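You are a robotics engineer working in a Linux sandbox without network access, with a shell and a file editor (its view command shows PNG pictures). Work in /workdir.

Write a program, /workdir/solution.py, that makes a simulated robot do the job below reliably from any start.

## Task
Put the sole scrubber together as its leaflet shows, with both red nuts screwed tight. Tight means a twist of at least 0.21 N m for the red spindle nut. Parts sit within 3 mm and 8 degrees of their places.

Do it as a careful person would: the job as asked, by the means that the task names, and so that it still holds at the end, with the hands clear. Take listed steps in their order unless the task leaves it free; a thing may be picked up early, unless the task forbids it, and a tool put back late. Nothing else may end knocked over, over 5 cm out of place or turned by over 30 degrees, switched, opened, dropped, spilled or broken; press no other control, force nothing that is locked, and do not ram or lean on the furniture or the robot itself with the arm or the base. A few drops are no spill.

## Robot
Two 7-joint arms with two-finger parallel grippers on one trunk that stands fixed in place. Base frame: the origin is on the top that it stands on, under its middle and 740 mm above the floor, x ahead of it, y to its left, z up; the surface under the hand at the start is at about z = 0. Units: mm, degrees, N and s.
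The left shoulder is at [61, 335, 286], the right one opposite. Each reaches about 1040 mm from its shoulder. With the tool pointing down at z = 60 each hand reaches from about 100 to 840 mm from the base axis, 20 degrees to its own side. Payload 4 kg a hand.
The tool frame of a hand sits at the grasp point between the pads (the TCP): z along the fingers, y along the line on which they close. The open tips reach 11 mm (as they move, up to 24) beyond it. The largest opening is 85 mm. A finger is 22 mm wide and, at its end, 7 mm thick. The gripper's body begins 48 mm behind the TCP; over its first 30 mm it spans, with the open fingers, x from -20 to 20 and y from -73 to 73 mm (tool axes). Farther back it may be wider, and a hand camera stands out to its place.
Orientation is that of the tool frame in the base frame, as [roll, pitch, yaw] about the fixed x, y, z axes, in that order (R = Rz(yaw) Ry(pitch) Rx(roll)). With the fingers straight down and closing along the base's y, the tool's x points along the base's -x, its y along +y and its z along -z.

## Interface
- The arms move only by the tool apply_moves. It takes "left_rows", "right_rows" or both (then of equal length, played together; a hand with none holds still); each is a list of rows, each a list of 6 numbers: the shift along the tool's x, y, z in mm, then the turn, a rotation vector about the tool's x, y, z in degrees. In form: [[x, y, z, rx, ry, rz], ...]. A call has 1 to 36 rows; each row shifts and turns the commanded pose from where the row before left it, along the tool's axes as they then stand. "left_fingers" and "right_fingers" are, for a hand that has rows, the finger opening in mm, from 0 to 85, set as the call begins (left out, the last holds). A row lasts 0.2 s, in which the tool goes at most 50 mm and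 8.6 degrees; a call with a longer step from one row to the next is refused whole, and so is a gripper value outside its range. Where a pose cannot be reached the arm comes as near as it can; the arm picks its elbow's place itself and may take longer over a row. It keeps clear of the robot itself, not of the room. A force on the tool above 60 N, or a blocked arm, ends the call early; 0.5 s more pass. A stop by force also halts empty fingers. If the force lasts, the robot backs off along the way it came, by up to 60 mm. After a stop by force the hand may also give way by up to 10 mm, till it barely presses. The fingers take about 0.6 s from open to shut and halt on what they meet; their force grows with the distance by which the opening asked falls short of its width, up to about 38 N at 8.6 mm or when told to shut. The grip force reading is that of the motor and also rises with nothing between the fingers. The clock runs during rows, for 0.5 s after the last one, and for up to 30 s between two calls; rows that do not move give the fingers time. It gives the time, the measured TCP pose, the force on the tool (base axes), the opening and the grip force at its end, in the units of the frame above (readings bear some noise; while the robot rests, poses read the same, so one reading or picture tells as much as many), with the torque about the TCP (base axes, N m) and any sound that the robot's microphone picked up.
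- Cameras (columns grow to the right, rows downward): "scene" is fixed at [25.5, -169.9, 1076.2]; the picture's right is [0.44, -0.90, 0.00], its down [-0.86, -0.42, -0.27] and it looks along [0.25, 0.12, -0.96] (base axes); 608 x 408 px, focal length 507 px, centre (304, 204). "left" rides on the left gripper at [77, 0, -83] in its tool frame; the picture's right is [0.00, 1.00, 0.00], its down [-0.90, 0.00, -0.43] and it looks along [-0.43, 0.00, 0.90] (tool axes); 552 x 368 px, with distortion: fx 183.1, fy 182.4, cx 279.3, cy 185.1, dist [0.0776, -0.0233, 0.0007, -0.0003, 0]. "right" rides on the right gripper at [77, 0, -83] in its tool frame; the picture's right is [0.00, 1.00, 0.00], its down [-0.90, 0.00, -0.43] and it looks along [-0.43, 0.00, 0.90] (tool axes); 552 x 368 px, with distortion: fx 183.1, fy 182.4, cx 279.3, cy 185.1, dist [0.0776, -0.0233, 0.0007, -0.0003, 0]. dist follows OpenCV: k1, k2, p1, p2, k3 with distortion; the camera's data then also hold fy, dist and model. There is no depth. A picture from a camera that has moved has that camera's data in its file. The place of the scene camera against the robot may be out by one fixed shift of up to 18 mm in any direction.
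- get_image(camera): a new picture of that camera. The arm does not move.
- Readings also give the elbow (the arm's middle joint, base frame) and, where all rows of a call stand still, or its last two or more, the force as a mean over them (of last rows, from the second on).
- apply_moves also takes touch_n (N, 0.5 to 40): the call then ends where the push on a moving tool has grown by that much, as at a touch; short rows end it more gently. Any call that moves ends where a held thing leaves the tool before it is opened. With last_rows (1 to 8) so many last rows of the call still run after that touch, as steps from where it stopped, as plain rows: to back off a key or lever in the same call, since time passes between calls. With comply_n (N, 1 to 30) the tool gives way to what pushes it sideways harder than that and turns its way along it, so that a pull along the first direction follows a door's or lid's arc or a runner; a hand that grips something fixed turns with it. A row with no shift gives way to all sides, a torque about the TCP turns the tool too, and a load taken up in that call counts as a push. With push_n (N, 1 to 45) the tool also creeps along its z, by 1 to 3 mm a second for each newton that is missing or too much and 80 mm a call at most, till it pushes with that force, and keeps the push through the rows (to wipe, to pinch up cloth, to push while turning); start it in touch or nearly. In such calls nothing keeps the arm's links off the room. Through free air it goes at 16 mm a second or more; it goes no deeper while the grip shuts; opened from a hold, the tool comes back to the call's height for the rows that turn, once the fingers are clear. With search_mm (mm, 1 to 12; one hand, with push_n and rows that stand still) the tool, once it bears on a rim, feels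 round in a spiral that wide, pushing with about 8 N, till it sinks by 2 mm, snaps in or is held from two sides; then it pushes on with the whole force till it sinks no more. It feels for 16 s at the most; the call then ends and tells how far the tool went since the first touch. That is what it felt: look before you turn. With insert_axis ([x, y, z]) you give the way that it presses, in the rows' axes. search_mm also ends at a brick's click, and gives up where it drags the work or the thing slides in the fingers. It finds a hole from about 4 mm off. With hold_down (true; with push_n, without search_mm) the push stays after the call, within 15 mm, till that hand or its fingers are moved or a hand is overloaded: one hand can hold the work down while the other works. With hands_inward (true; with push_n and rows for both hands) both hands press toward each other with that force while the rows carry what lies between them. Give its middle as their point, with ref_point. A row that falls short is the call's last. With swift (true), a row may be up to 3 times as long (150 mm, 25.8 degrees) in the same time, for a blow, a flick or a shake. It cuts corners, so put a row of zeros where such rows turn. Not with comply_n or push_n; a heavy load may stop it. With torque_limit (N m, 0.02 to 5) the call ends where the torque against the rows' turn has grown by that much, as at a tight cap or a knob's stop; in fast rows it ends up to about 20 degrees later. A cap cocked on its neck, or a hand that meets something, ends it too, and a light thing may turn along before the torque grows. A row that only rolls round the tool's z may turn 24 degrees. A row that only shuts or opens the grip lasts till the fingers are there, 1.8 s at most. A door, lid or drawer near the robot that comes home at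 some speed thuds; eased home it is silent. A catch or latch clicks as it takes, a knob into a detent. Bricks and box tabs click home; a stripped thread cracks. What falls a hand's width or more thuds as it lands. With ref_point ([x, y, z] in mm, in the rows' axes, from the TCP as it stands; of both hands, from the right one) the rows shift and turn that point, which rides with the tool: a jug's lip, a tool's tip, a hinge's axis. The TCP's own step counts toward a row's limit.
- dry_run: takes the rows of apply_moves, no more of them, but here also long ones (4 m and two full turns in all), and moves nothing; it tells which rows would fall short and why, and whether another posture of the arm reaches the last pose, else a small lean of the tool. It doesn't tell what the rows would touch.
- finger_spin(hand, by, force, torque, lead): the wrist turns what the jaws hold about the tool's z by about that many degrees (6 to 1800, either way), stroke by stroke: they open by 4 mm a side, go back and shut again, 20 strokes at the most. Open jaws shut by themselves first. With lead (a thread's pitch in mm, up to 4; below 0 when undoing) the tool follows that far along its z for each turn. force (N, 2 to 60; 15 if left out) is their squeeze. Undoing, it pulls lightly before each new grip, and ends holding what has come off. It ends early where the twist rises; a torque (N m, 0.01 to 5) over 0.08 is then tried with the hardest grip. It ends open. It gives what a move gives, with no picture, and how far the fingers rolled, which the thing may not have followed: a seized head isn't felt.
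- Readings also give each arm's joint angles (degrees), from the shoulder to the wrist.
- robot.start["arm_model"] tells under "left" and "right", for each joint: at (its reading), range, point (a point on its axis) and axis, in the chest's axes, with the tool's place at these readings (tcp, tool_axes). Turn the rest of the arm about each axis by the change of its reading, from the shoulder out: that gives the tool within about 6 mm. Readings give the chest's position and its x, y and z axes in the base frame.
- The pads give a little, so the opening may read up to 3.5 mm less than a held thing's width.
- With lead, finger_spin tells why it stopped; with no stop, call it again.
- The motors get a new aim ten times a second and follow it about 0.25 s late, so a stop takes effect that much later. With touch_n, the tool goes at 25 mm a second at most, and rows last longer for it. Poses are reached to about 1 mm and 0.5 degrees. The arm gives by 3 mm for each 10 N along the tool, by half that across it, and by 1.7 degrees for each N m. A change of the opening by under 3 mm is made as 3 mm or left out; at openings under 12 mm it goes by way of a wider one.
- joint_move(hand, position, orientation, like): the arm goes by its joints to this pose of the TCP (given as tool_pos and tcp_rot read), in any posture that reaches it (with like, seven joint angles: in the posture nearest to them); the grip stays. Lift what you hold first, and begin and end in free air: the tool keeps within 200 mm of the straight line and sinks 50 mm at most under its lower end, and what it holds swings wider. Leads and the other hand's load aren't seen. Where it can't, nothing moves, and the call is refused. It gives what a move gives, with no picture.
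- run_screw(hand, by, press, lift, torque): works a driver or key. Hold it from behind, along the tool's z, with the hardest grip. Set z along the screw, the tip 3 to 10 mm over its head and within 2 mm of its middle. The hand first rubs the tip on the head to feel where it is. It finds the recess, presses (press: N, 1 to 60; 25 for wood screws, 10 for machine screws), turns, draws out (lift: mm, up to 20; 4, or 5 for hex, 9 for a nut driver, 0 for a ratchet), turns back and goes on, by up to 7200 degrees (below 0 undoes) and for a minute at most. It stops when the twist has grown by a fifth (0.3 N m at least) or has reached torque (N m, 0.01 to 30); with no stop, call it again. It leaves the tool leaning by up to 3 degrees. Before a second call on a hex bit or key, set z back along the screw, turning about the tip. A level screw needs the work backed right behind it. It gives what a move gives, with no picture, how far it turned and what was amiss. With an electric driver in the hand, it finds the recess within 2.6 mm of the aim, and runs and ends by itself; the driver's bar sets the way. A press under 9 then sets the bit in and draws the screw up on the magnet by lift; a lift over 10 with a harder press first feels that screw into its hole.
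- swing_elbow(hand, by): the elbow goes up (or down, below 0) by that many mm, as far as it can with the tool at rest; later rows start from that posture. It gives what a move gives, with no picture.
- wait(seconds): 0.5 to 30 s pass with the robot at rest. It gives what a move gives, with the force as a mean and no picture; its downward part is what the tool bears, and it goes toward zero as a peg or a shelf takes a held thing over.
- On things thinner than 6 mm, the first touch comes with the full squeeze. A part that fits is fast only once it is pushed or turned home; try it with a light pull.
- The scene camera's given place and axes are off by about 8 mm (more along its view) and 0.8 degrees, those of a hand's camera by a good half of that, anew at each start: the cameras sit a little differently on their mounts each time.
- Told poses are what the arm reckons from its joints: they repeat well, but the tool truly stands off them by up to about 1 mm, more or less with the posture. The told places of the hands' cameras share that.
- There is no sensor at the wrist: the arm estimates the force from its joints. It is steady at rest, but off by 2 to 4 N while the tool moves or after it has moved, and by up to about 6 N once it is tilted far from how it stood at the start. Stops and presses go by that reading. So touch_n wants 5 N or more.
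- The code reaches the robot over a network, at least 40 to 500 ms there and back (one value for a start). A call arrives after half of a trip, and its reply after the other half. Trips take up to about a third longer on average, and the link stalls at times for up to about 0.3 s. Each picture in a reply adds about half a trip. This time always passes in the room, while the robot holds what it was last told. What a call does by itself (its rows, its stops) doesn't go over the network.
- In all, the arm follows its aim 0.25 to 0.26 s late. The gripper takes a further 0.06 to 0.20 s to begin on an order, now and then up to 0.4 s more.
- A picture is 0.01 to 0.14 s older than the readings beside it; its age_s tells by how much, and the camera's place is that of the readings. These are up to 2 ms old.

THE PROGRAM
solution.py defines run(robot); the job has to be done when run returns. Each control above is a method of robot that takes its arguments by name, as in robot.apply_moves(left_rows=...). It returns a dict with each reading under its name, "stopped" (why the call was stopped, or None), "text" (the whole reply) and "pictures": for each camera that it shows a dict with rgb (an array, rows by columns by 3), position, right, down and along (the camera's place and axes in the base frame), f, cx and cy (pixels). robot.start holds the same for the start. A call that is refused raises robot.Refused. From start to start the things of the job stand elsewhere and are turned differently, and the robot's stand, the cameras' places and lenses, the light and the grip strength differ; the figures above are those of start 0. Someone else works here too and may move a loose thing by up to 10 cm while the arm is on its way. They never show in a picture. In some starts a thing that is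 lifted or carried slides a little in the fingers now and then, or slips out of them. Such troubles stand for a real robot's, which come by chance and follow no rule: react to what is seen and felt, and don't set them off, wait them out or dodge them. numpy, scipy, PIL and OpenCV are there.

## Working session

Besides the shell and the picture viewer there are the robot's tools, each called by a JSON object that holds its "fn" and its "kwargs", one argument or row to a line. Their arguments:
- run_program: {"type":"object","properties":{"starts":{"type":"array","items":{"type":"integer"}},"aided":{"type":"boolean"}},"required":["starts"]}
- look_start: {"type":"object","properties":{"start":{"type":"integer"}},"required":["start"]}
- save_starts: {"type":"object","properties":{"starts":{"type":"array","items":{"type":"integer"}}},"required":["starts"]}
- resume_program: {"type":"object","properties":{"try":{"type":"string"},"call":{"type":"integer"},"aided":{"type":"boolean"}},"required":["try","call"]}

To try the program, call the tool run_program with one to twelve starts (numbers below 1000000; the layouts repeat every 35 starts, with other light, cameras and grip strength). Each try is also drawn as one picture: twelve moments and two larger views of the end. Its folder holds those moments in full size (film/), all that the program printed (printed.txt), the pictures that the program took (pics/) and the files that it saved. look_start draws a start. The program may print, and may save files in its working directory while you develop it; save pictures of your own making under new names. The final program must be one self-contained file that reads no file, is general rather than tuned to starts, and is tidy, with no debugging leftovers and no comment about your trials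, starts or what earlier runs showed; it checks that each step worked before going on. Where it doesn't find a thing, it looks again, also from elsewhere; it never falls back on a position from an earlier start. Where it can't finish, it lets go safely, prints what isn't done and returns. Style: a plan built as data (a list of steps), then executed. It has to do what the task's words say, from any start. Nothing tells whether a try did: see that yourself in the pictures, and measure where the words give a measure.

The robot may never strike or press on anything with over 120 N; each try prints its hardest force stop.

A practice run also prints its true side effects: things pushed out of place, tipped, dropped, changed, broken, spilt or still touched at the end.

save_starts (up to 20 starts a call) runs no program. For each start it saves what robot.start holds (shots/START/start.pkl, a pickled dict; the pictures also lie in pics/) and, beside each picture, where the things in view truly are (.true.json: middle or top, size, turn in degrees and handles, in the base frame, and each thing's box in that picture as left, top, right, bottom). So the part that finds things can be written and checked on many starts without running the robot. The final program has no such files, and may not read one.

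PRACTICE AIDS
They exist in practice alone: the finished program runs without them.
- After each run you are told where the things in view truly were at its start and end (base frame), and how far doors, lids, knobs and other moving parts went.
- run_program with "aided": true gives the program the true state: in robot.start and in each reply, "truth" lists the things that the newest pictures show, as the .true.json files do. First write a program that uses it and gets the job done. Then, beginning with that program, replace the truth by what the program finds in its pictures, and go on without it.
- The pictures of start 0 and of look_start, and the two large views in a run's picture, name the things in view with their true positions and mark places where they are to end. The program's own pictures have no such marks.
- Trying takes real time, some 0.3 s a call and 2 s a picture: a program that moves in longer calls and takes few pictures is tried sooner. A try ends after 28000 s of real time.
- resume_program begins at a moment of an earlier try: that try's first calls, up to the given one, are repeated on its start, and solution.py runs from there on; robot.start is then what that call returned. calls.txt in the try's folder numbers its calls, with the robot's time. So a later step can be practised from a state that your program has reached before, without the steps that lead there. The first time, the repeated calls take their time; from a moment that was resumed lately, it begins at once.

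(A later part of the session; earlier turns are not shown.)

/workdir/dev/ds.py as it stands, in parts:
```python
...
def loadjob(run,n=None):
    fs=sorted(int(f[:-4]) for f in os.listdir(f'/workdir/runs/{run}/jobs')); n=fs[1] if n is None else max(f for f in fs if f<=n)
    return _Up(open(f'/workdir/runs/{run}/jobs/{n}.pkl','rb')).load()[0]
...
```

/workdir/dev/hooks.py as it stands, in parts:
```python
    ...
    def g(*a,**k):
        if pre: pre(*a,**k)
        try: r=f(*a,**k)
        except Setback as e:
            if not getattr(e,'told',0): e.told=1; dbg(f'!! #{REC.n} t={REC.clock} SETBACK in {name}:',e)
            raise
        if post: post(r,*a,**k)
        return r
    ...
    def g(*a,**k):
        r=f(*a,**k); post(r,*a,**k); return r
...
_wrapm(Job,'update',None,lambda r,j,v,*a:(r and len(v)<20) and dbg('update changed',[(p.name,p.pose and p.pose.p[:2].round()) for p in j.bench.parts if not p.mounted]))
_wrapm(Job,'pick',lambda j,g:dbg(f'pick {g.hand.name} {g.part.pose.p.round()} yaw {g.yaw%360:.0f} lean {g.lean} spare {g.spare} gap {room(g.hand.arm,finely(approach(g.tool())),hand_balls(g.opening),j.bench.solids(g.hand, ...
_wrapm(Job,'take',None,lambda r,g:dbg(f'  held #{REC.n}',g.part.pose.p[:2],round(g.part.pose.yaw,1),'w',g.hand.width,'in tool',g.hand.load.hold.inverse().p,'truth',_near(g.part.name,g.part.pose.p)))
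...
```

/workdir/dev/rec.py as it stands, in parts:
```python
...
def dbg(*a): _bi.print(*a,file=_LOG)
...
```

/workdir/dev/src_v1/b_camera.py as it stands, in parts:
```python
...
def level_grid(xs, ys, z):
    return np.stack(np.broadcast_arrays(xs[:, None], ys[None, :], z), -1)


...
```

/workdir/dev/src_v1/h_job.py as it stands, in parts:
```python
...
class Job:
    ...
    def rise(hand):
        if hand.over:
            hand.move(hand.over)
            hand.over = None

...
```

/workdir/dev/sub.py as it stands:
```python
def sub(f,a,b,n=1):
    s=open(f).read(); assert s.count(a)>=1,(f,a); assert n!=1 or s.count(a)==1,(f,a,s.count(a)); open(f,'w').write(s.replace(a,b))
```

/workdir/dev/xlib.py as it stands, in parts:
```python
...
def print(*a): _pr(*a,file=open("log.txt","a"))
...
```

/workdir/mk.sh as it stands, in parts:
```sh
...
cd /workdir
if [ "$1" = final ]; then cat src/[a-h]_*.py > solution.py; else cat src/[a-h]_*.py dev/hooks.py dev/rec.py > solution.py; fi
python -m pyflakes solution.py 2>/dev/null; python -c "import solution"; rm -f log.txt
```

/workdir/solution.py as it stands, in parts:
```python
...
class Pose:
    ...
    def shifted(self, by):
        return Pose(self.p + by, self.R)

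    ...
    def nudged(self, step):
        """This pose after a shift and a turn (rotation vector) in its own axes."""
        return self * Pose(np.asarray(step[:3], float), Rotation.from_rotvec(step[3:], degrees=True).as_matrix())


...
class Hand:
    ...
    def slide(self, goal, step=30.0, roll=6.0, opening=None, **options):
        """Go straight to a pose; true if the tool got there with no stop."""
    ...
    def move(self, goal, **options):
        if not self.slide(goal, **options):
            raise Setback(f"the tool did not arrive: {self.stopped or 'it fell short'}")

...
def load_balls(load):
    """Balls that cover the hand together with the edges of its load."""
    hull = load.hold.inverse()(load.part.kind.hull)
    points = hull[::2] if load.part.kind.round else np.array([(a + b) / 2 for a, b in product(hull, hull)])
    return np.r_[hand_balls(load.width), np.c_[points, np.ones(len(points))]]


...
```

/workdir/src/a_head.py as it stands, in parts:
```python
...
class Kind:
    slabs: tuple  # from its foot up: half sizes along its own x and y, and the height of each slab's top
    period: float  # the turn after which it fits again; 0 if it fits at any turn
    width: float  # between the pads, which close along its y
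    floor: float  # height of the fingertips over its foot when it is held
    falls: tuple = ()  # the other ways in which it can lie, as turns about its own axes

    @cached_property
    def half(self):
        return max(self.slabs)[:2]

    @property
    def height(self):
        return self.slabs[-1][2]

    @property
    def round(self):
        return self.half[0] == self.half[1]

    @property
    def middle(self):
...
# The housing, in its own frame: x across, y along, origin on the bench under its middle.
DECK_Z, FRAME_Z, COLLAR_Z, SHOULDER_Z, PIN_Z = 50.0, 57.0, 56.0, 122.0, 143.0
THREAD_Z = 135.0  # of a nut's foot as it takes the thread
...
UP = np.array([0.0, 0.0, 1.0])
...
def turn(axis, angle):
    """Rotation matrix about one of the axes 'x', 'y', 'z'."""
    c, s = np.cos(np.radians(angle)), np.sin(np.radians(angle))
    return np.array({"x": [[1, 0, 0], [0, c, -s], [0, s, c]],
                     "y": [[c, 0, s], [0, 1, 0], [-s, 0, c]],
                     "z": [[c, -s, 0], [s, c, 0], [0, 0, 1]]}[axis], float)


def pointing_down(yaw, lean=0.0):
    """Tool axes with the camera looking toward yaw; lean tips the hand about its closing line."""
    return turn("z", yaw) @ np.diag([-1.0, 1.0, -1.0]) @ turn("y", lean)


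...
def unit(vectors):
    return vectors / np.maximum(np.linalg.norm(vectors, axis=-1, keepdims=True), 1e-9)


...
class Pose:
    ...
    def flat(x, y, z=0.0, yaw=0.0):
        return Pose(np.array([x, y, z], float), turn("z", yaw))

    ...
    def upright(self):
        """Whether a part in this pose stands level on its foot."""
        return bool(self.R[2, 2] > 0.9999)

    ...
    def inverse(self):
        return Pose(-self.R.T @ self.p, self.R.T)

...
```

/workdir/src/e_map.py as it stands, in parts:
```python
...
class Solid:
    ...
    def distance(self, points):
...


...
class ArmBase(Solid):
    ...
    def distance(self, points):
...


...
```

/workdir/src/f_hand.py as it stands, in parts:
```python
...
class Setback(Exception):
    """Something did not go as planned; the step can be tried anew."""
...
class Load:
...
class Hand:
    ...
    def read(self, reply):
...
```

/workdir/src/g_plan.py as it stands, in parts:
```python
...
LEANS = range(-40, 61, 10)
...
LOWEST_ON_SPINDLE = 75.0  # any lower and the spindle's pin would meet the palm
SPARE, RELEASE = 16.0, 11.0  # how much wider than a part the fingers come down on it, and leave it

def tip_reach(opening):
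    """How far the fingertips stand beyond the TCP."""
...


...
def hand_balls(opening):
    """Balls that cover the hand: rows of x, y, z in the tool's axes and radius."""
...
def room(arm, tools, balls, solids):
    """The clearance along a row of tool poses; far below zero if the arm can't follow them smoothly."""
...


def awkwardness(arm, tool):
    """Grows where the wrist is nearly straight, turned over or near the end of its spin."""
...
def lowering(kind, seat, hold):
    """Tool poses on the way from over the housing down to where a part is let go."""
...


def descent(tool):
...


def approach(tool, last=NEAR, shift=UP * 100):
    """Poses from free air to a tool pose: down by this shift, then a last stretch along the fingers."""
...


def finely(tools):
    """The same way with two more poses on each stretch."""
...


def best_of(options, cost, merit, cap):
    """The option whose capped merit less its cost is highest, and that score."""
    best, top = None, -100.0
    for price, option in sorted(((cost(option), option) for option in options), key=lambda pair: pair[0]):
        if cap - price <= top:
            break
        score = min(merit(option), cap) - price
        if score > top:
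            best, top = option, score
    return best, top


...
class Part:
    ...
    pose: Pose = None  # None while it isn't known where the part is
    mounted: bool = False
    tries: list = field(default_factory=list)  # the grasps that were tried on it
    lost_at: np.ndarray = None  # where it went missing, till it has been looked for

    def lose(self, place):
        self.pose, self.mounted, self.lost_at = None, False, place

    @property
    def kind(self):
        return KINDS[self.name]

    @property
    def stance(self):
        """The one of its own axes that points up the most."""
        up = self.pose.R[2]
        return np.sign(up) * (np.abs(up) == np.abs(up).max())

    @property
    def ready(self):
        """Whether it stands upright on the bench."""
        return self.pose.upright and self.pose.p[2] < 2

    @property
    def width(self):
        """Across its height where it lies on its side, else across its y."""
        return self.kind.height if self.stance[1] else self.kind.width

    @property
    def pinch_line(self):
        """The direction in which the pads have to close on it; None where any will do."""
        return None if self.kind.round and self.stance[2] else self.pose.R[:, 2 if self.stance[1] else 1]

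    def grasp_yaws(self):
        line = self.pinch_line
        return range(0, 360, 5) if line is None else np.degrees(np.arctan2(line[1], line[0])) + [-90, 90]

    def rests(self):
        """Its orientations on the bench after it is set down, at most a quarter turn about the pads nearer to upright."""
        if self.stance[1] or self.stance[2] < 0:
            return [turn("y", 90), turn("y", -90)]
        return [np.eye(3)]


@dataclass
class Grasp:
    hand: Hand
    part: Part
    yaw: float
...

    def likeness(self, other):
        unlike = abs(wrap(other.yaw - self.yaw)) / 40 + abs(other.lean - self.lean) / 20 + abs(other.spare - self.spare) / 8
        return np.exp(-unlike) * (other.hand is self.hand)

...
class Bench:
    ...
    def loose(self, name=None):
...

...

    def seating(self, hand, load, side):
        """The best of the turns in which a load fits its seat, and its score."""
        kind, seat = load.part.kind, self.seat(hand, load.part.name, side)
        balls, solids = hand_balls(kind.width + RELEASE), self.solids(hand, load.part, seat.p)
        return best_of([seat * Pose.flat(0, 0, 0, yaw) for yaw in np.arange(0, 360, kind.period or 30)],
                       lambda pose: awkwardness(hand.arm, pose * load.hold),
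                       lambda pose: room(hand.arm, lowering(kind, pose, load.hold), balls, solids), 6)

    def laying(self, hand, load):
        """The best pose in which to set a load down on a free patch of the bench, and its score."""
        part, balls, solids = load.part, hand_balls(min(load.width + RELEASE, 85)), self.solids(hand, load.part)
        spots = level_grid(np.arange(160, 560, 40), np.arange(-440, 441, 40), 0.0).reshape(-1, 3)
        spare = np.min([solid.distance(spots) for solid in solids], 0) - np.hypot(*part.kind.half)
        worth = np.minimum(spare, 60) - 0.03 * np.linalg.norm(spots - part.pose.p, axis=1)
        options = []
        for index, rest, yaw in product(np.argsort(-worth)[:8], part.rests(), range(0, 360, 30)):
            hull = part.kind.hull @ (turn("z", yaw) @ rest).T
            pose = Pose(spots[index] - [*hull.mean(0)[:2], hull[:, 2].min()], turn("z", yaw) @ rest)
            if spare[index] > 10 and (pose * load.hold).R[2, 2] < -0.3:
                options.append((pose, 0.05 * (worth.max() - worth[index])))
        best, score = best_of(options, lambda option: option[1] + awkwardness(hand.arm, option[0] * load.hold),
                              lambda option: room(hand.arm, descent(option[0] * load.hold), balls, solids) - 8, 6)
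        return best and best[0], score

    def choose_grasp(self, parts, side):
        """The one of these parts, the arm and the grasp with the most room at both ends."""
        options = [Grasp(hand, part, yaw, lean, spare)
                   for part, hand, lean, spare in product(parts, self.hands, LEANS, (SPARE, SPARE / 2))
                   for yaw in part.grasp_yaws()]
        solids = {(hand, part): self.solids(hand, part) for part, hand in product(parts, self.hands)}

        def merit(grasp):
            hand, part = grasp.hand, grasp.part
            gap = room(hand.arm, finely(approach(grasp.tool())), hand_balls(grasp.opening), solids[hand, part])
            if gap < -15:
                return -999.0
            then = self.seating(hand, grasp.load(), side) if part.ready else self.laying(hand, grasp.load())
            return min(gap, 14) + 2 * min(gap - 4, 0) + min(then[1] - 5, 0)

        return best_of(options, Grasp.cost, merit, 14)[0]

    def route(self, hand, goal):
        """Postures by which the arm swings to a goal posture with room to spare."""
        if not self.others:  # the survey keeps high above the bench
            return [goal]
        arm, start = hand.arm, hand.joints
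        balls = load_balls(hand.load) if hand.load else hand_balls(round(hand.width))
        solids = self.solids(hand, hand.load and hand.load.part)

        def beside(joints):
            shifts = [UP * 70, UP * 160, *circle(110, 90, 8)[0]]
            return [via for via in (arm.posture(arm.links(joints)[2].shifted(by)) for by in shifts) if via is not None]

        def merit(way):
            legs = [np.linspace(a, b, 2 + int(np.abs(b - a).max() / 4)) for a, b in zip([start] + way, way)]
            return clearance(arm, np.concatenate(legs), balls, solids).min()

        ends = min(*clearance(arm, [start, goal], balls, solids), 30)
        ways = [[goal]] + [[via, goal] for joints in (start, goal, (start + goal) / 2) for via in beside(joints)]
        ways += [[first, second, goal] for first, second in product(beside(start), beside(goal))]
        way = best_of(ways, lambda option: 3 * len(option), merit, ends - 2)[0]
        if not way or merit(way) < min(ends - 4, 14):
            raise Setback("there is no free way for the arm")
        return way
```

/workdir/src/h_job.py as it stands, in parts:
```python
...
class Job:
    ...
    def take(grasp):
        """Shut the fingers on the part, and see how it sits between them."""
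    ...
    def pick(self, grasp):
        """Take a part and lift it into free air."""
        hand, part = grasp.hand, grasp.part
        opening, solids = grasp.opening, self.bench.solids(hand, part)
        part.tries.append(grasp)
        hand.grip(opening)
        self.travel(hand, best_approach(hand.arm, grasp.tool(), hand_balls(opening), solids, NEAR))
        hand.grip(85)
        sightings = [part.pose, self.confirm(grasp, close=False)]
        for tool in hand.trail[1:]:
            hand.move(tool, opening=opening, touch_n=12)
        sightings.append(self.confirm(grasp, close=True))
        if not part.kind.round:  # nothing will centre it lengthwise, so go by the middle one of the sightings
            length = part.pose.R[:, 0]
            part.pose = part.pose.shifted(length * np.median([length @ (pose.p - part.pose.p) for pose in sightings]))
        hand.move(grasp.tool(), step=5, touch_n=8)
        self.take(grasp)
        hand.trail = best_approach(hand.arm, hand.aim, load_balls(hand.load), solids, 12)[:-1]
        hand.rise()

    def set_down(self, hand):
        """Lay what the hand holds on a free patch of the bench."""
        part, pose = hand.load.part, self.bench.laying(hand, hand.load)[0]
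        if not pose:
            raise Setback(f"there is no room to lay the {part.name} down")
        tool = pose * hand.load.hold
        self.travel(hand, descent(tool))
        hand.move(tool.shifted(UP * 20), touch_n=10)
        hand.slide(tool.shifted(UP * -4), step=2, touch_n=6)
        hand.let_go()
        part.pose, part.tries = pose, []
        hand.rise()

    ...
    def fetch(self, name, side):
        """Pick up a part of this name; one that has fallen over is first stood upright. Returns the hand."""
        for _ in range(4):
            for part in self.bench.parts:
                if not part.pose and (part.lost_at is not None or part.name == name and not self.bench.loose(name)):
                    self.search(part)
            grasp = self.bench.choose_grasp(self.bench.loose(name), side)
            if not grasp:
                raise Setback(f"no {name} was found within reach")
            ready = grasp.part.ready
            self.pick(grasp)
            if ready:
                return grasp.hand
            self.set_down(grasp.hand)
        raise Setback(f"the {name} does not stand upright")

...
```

```bash
cd /workdir && cp -r src /tmp/src_035 && cat > /tmp/p6.py <<'EOF'
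exec(open('dev/sub.py').read())
sub('src/a_head.py','50.0, 57.0, 56.0, 122.0, 143.0','50.0, 57.0, 56.0, 122.0, 143.5')
sub('src/a_head.py','''    falls: tuple = ()  # the other ways in which it can lie, as turns about its own axes
''','''    falls: tuple = ()  # the other ways in which it can lie, as turns about its own axes

    @property
    def rests(self):
        """Its orientations on the bench, but for a turn about the upright."""
        turns = {(axis, sign * angle % 360) for axis, angle in self.falls for sign in (1, -1)}
        return [np.eye(3)] + [turn(*fall) for fall in sorted(turns)]
''')
s=open('src/g_plan.py').read()
a=s.index('    @property\n    def stance('); b=s.index('    def likeness(')
s=s[:a]+'''    @property
    def ready(self):
        """Whether it stands upright on the bench."""
        return self.pose.upright and self.pose.p[2] < 2

    def pinches(self):
        """The ways to close the pads on it: along which of its own axes (None for any level line), and the hand's yaw."""
        up = np.abs(self.pose.R[2]).argmax()
        if up == 2 and self.kind.round:
            return [(None, yaw) for yaw in range(0, 360, 5)]
        return [(axis, np.degrees(np.arctan2(*self.pose.R[1::-1, axis])) + side)
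                for axis, side in product((1, 2), (-90, 90)) if axis != up]


def quarter_turns(axes):
    """How many quarter turns between the pads stand a part with these axes upright."""
    return 0 if axes[2, 2] > 0.7 else 1 if abs(axes[2, 0]) > 0.7 else 2


@dataclass
class Grasp:
    hand: Hand
    part: Part
    axis: int
    yaw: float
    lean: float
    spare: float

    @property
    def width(self):
        return self.part.kind.height if self.axis == 2 else self.part.kind.width

    @property
    def opening(self):
        return self.width + self.spare

    def tool(self):
        """The tool's pose with the pads on the part."""
        part, kind, pose = self.part, self.part.kind, self.part.pose
        closing = turn("z", self.yaw)[:, 1]
        if self.axis:
            closing = pose.R[:, self.axis] * np.sign(pose.R[:, self.axis] @ closing)
        ahead = unit(np.cross(closing, UP))
        axes = np.c_[ahead, closing, np.cross(ahead, closing)] @ pointing_down(0, self.lean)
        tip = tip_reach(self.width)
        pinch = axes @ [-4 * np.clip(self.lean / 20, -1, 1), 0, tip - 6]
        drop = -tip * axes[2, 2] + 11 * abs(axes[2, 0]) + (self.width / 2 + 5) * abs(axes[2, 1])
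        middle = pose([0, 0, kind.height / 2 if self.axis == 2 else max(kind.height / 2, kind.floor + 2)])
        floor = pose(kind.hull)[:, 2].min() + (kind.floor if part.ready else 1.5)
        tips = floor if part.ready else max(floor, middle[2] - 13)
        return Pose(np.array([middle[0] - pinch[0], middle[1] - pinch[1], tips + drop]), axes)

    def load(self):
        hold = self.part.pose.inverse() * self.tool()
        if not self.axis and not self.part.kind.period:  # it has no front, so its y may be counted along the pads
            hold = Pose.flat(0, 0, 0, np.degrees(np.arctan2(*hold.R[:2, 1]))) * hold
        return Load(self.part, hold, self.width)

'''+s[b:]
a=s.index('    def seating('); b=s.index('    def route(')
s=s[:a]+'''    def seating(self, hand, load, side):
        """The best of the turns in which a load fits its seat, and its score."""
        kind, seat = load.part.kind, self.seat(hand, load.part.name, side)
        balls, solids = hand_balls(kind.width + RELEASE), self.solids(hand, load.part, seat.p)
        return best_of([seat * Pose.flat(0, 0, 0, yaw) for yaw in np.arange(0, 360, kind.period or 30)],
                       lambda pose: awkwardness(hand.arm, pose * load.hold),
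                       lambda pose: room(hand.arm, lowering(kind, pose, load.hold), balls, solids), 6, floor=-20)

    def laying(self, hand, load, foresight=False):
        """The best pose in which to set a load down on a free patch, if possible nearer to upright, and its score.

        With foresight, the pose also has to allow the next quarter turn.
        """
        part, balls, solids = load.part, hand_balls(min(load.width + RELEASE, 85)), self.solids(hand, load.part)
        spots = level_grid(np.arange(160, 560, 40), np.arange(-440, 441, 40), 0.0).reshape(-1, 3)
        spare = np.min([solid.distance(spots) for solid in solids], 0) - np.hypot(*part.kind.half)
        worth = np.minimum(spare, 60) - 0.03 * np.linalg.norm(spots - part.pose.p, axis=1)
        best_spots, turns, options = [], quarter_turns(part.pose.R), []
        for index in np.argsort(-worth):
            if spare[index] > 10 and all(np.linalg.norm(spots[index] - spots[other]) > 70 for other in best_spots):
                best_spots.append(index)
        for rest in part.kind.rests:
            _, tilt, down = rest[2] @ load.hold.R
            if quarter_turns(rest) <= turns and abs(tilt) < 0.3 and down < -0.3:
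                for index, yaw in product(best_spots[:10], range(0, 360, 30)):
                    hull = part.kind.hull @ (turn("z", yaw) @ rest).T
                    pose = Pose(spots[index] - [*hull.mean(0)[:2], hull[:, 2].min()], turn("z", yaw) @ rest)
                    options.append((pose, 0.05 * (worth.max() - worth[index]) + DETOUR * (quarter_turns(rest) == turns > 0)))

        def merit(option):
            gap = room(hand.arm, descent(option[0] * load.hold), balls, solids) - 8
            if gap < -10 or not foresight or option[0].upright:
                return gap if gap >= -10 else -999.0
            held_at, part.pose = part.pose, option[0]
            then = self.choose_grasp([part], 0)[1]
            part.pose = held_at
            return min(gap, max(then + 10, -30))

        best, score = best_of(options, lambda option: option[1] + awkwardness(hand.arm, option[0] * load.hold), merit, 6)
        return best and best[0], score

    def choose_grasp(self, parts, side):
        """The one of these parts, the arm and the grasp with the most room at both ends, and its score."""
        options = [Grasp(hand, part, axis, yaw, lean, spare)
                   for part, hand, lean, spare in product(parts, self.hands, LEANS, (SPARE, SPARE / 2))
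                   for axis, yaw in part.pinches()]
        solids = {(hand, part): self.solids(hand, part) for part, hand in product(parts, self.hands)}

        def merit(grasp):
            hand, part = grasp.hand, grasp.part
            gap = room(hand.arm, finely(approach(grasp.tool())), hand_balls(grasp.opening), solids[hand, part])
            if gap < -15:
                return -999.0
            pose, then = self.seating(hand, grasp.load(), side) if part.ready else (None, 0)
            if not pose:
                pose, then = self.laying(hand, grasp.load())
                then -= DETOUR * part.ready
            return min(gap, 14) + 2 * min(gap - 4, 0) + min(then - 5, 0) if pose else -999.0

        return best_of(options, Grasp.cost, merit, 14)

'''+s[b:]
s=s.replace('''def best_of(options, cost, merit, cap):
    """The option whose capped merit less its cost is highest, and that score."""
    best, top = None, -100.0
''','''def best_of(options, cost, merit, cap, floor=-150.0):
    """The option whose capped merit less its cost is highest, and that score; None if all are under the floor."""
    best, top = None, floor
''')
s=s.replace('''SPARE, RELEASE = 16.0''','''DETOUR = 30.0  # the cost of a move that only takes a part to a handier place
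SPARE, RELEASE = 16.0''')
open('src/g_plan.py','w').write(s)
sub('src/h_job.py','''        part, pose = hand.load.part, self.bench.laying(hand, hand.load)[0]
        if not pose:
            raise Setback(f"there is no room to lay the {part.name} down")
''','''        part = hand.load.part
        pose = self.bench.laying(hand, hand.load, foresight=True)[0] or part.pose
''')
sub('src/h_job.py','"""Lay what the hand holds on a free patch of the bench."""','"""Lay what the hand holds on a free patch of the bench, or else back where it lay."""')
sub('src/h_job.py','grasp = self.bench.choose_grasp(self.bench.loose(name), side)','grasp = self.bench.choose_grasp(self.bench.loose(name), side)[0]')
sub('dev/hooks.py',"yaw {g.yaw%360:.0f}","up {g.part.pose.R[2].round(1)} axis {g.axis} yaw {g.yaw%360:.0f}")
EOF
python /tmp/p6.py && ./mk.sh && grep -n "stance\|pinch_line\|part.width\|grasp_yaws" src/*.py dev/hooks.py; cat > /tmp/t9.py <<'EOF'
exec(open('/workdir/dev/ds.py').read())
def play(job,name,side=1):
    b=job.bench
    for h in job.hands: h.load=None
    for k in range(6):
        for p in b.loose(name): p.tries=[]
        t=time.time(); g,sc=b.choose_grasp(b.loose(name),side); t1=time.time()-t
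        if not g: print('  none',t1); return
        p=g.part; print('  %.1fs'%t1,p.pose(p.kind.middle).round(),p.pose.R[2].round(1),g.hand.name,g.axis,round(g.yaw),g.lean,g.spare,'score %.1f'%sc,end='')
        if p.ready and b.seating(g.hand,g.load(),side)[0]: print(' -> seat'); return
        t=time.time(); pose,sc=b.laying(g.hand,g.load(),True); print(' lay %.1fs %.1f'%(time.time()-t,sc)); p.pose=pose
if __name__=='__main__':
  for run,n,name in (('035_start6',457,'guard'),('035_start11',275,'blue ring'),('035_start18',546,'guard')):
    print(run); play(loadjob(run,n),name)
EOF
python /tmp/t9.py
```

```text
src/c_parts.py:214:            share[share > 0] *= solid.distance(grid[share > 0]) > 3
src/c_parts.py:297:                 if support > SEEN and min(solid.distance(pose(kind.middle)) for solid in solids) > -3), None)
src/e_map.py:22:    def distance(self, points):
src/e_map.py:43:    def distance(self, points):
src/e_map.py:44:        return super().distance(points) - np.interp(points[..., 2], [20, 35, 60], [0, 9, 14])
src/e_map.py:116:        return points[np.min([solid.distance(points) for solid in solids], 0) > 22]
src/e_map.py:120:    solids = [solid for solid in solids if solid.distance(np.array([k.middle for k in known])).min() > 0]
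src/g_plan.py:47:    return (np.min([over_bench] + [solid.distance(points) - solid.berth * links for solid in solids], 0) - radii).min(1)
src/g_plan.py:246:        spare = np.min([solid.distance(spots) for solid in solids], 0) - np.hypot(*part.kind.half)
src/h_job.py:115:            pose = min(solid.distance(rough.p) for solid in fixed) > -8 and sight(views, name, rough)
dev/hooks.py:13:    f=getattr(cls,name); static=isinstance(cls.__dict__[name],staticmethod)
dev/hooks.py:31:        if isinstance(o,type) and globals().get(o.__name__) is o and o.__module__==Job.__module__: return 'cls:'+o.__name__
035_start6
  0.2s [ 206. -270.    7.] [ 0.   1.  -0.1] right 2 -185 -30 16.0 score 2.6 lay 1.2s 4.6
  1.2s [200. 168.  45.] [ 1.  0. -0.] right 1 -90 -20 16.0 score -2.2 lay 0.1s -1.3
  0.0s [280. 240.  31.] [0. 0. 1.] left 1 150 -10 16.0 score 9.6 -> seat
035_start11
  0.3s [ 215. -489.   28.] [-1.  0.  0.] left 1 92 60 16.0 score -80.2 lay 9.2s -39.7
  1.0s [ 440. -400.   28.] [-1.  0.  0.] right 2 -210 0 16.0 score -18.4 lay 1.7s -24.4
  1.5s [160. 120.  28.] [-1.  0.  0.] right 1 0 50 16.0 score 2.8 lay 0.0s 6.0
  0.4s [160. 120.   9.] [0. 0. 1.] right None 255 0 16.0 score 11.2 -> seat
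035_start18
  1.2s [244. 205.  45.] [1. 0. 0.] right 1 -120 0 16.0 score -18.2 lay 3.6s -24.0
  1.0s [247. 204.  45.] [ 1.  0. -0.] right 1 -150 -20 16.0 score 4.7 lay 0.0s 5.1
  0.0s [160. 160.  31.] [0. 0. 1.] right 1 180 0 16.0 score 10.9 -> seat
```

```bash
cd /workdir && cat > /tmp/p7.py <<'EOF'
exec(open('dev/sub.py').read())
sub('src/h_job.py','''        hand.move(grasp.tool(), step=5, touch_n=8)
        self.take(grasp)
''','''        if not hand.slide(grasp.tool(), step=5, touch_n=8) and np.linalg.norm(hand.tool.p - grasp.tool().p) > 5:
            raise Setback(f"the fingers met something on their way to the {part.name}")
        self.take(grasp)
''')
EOF
python /tmp/p7.py; cat > dev/x_drop.py <<'EOF'

# ---- experiment: let parts fall on purpose to practise the recovery
PLAN=[s for s in PLAN if s[0]=='mount']
_lower=Job.travel; _done=set()
def _travel(self,hand,tools):
    if hand.load and len(tools)==4 and REC.step not in _done:
        _done.add(REC.step)
        rng=np.random.default_rng(int(abs(hand.tool.p).sum()*1000))
        if rng.random()<0.6:
            hand.rise(); solids=self.bench.solids(hand,hand.load.part); balls=np.r_[load_balls(hand.load),hand_balls(85)]
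            for _ in range(60):
                t=rng.random()**2; p=hand.tool.p*(1-t)+tools[0].p*t; p[2]=max(p[2],170)
                a=Pose(p,hand.tool.R).nudged([0,0,0,*rng.uniform(-25,25,2),0]); d=unit(tools[0].p-p+rng.normal(0,60,3))*[1,1,0]
                b=a.shifted(d*rng.uniform(20,130)).nudged([0,0,0,*rng.uniform(-15,15,2),0])
                if room(hand.arm,[a,b],balls,solids)>20:
                    _lower(self,hand,[a]); dbg(f'#{REC.n} DROP',hand.load.part.name,a.p.round(),(b.p-a.p).round())
                    hand.slide(b,step=35,roll=8,opening=min(hand.load.width+20,85))
    return _lower(self,hand,tools)
Job.travel=_travel
_bail=Job.attempt
def _attempt(self,action,*d):
    t=_bail(self,action,*d)
    if t: dbg('FAILED',action,d,t)
    return t
Job.attempt=_attempt
EOF
cat src/[a-h]_*.py dev/hooks.py dev/rec.py dev/x_drop.py > solution.py
```

```text
(no output)
```

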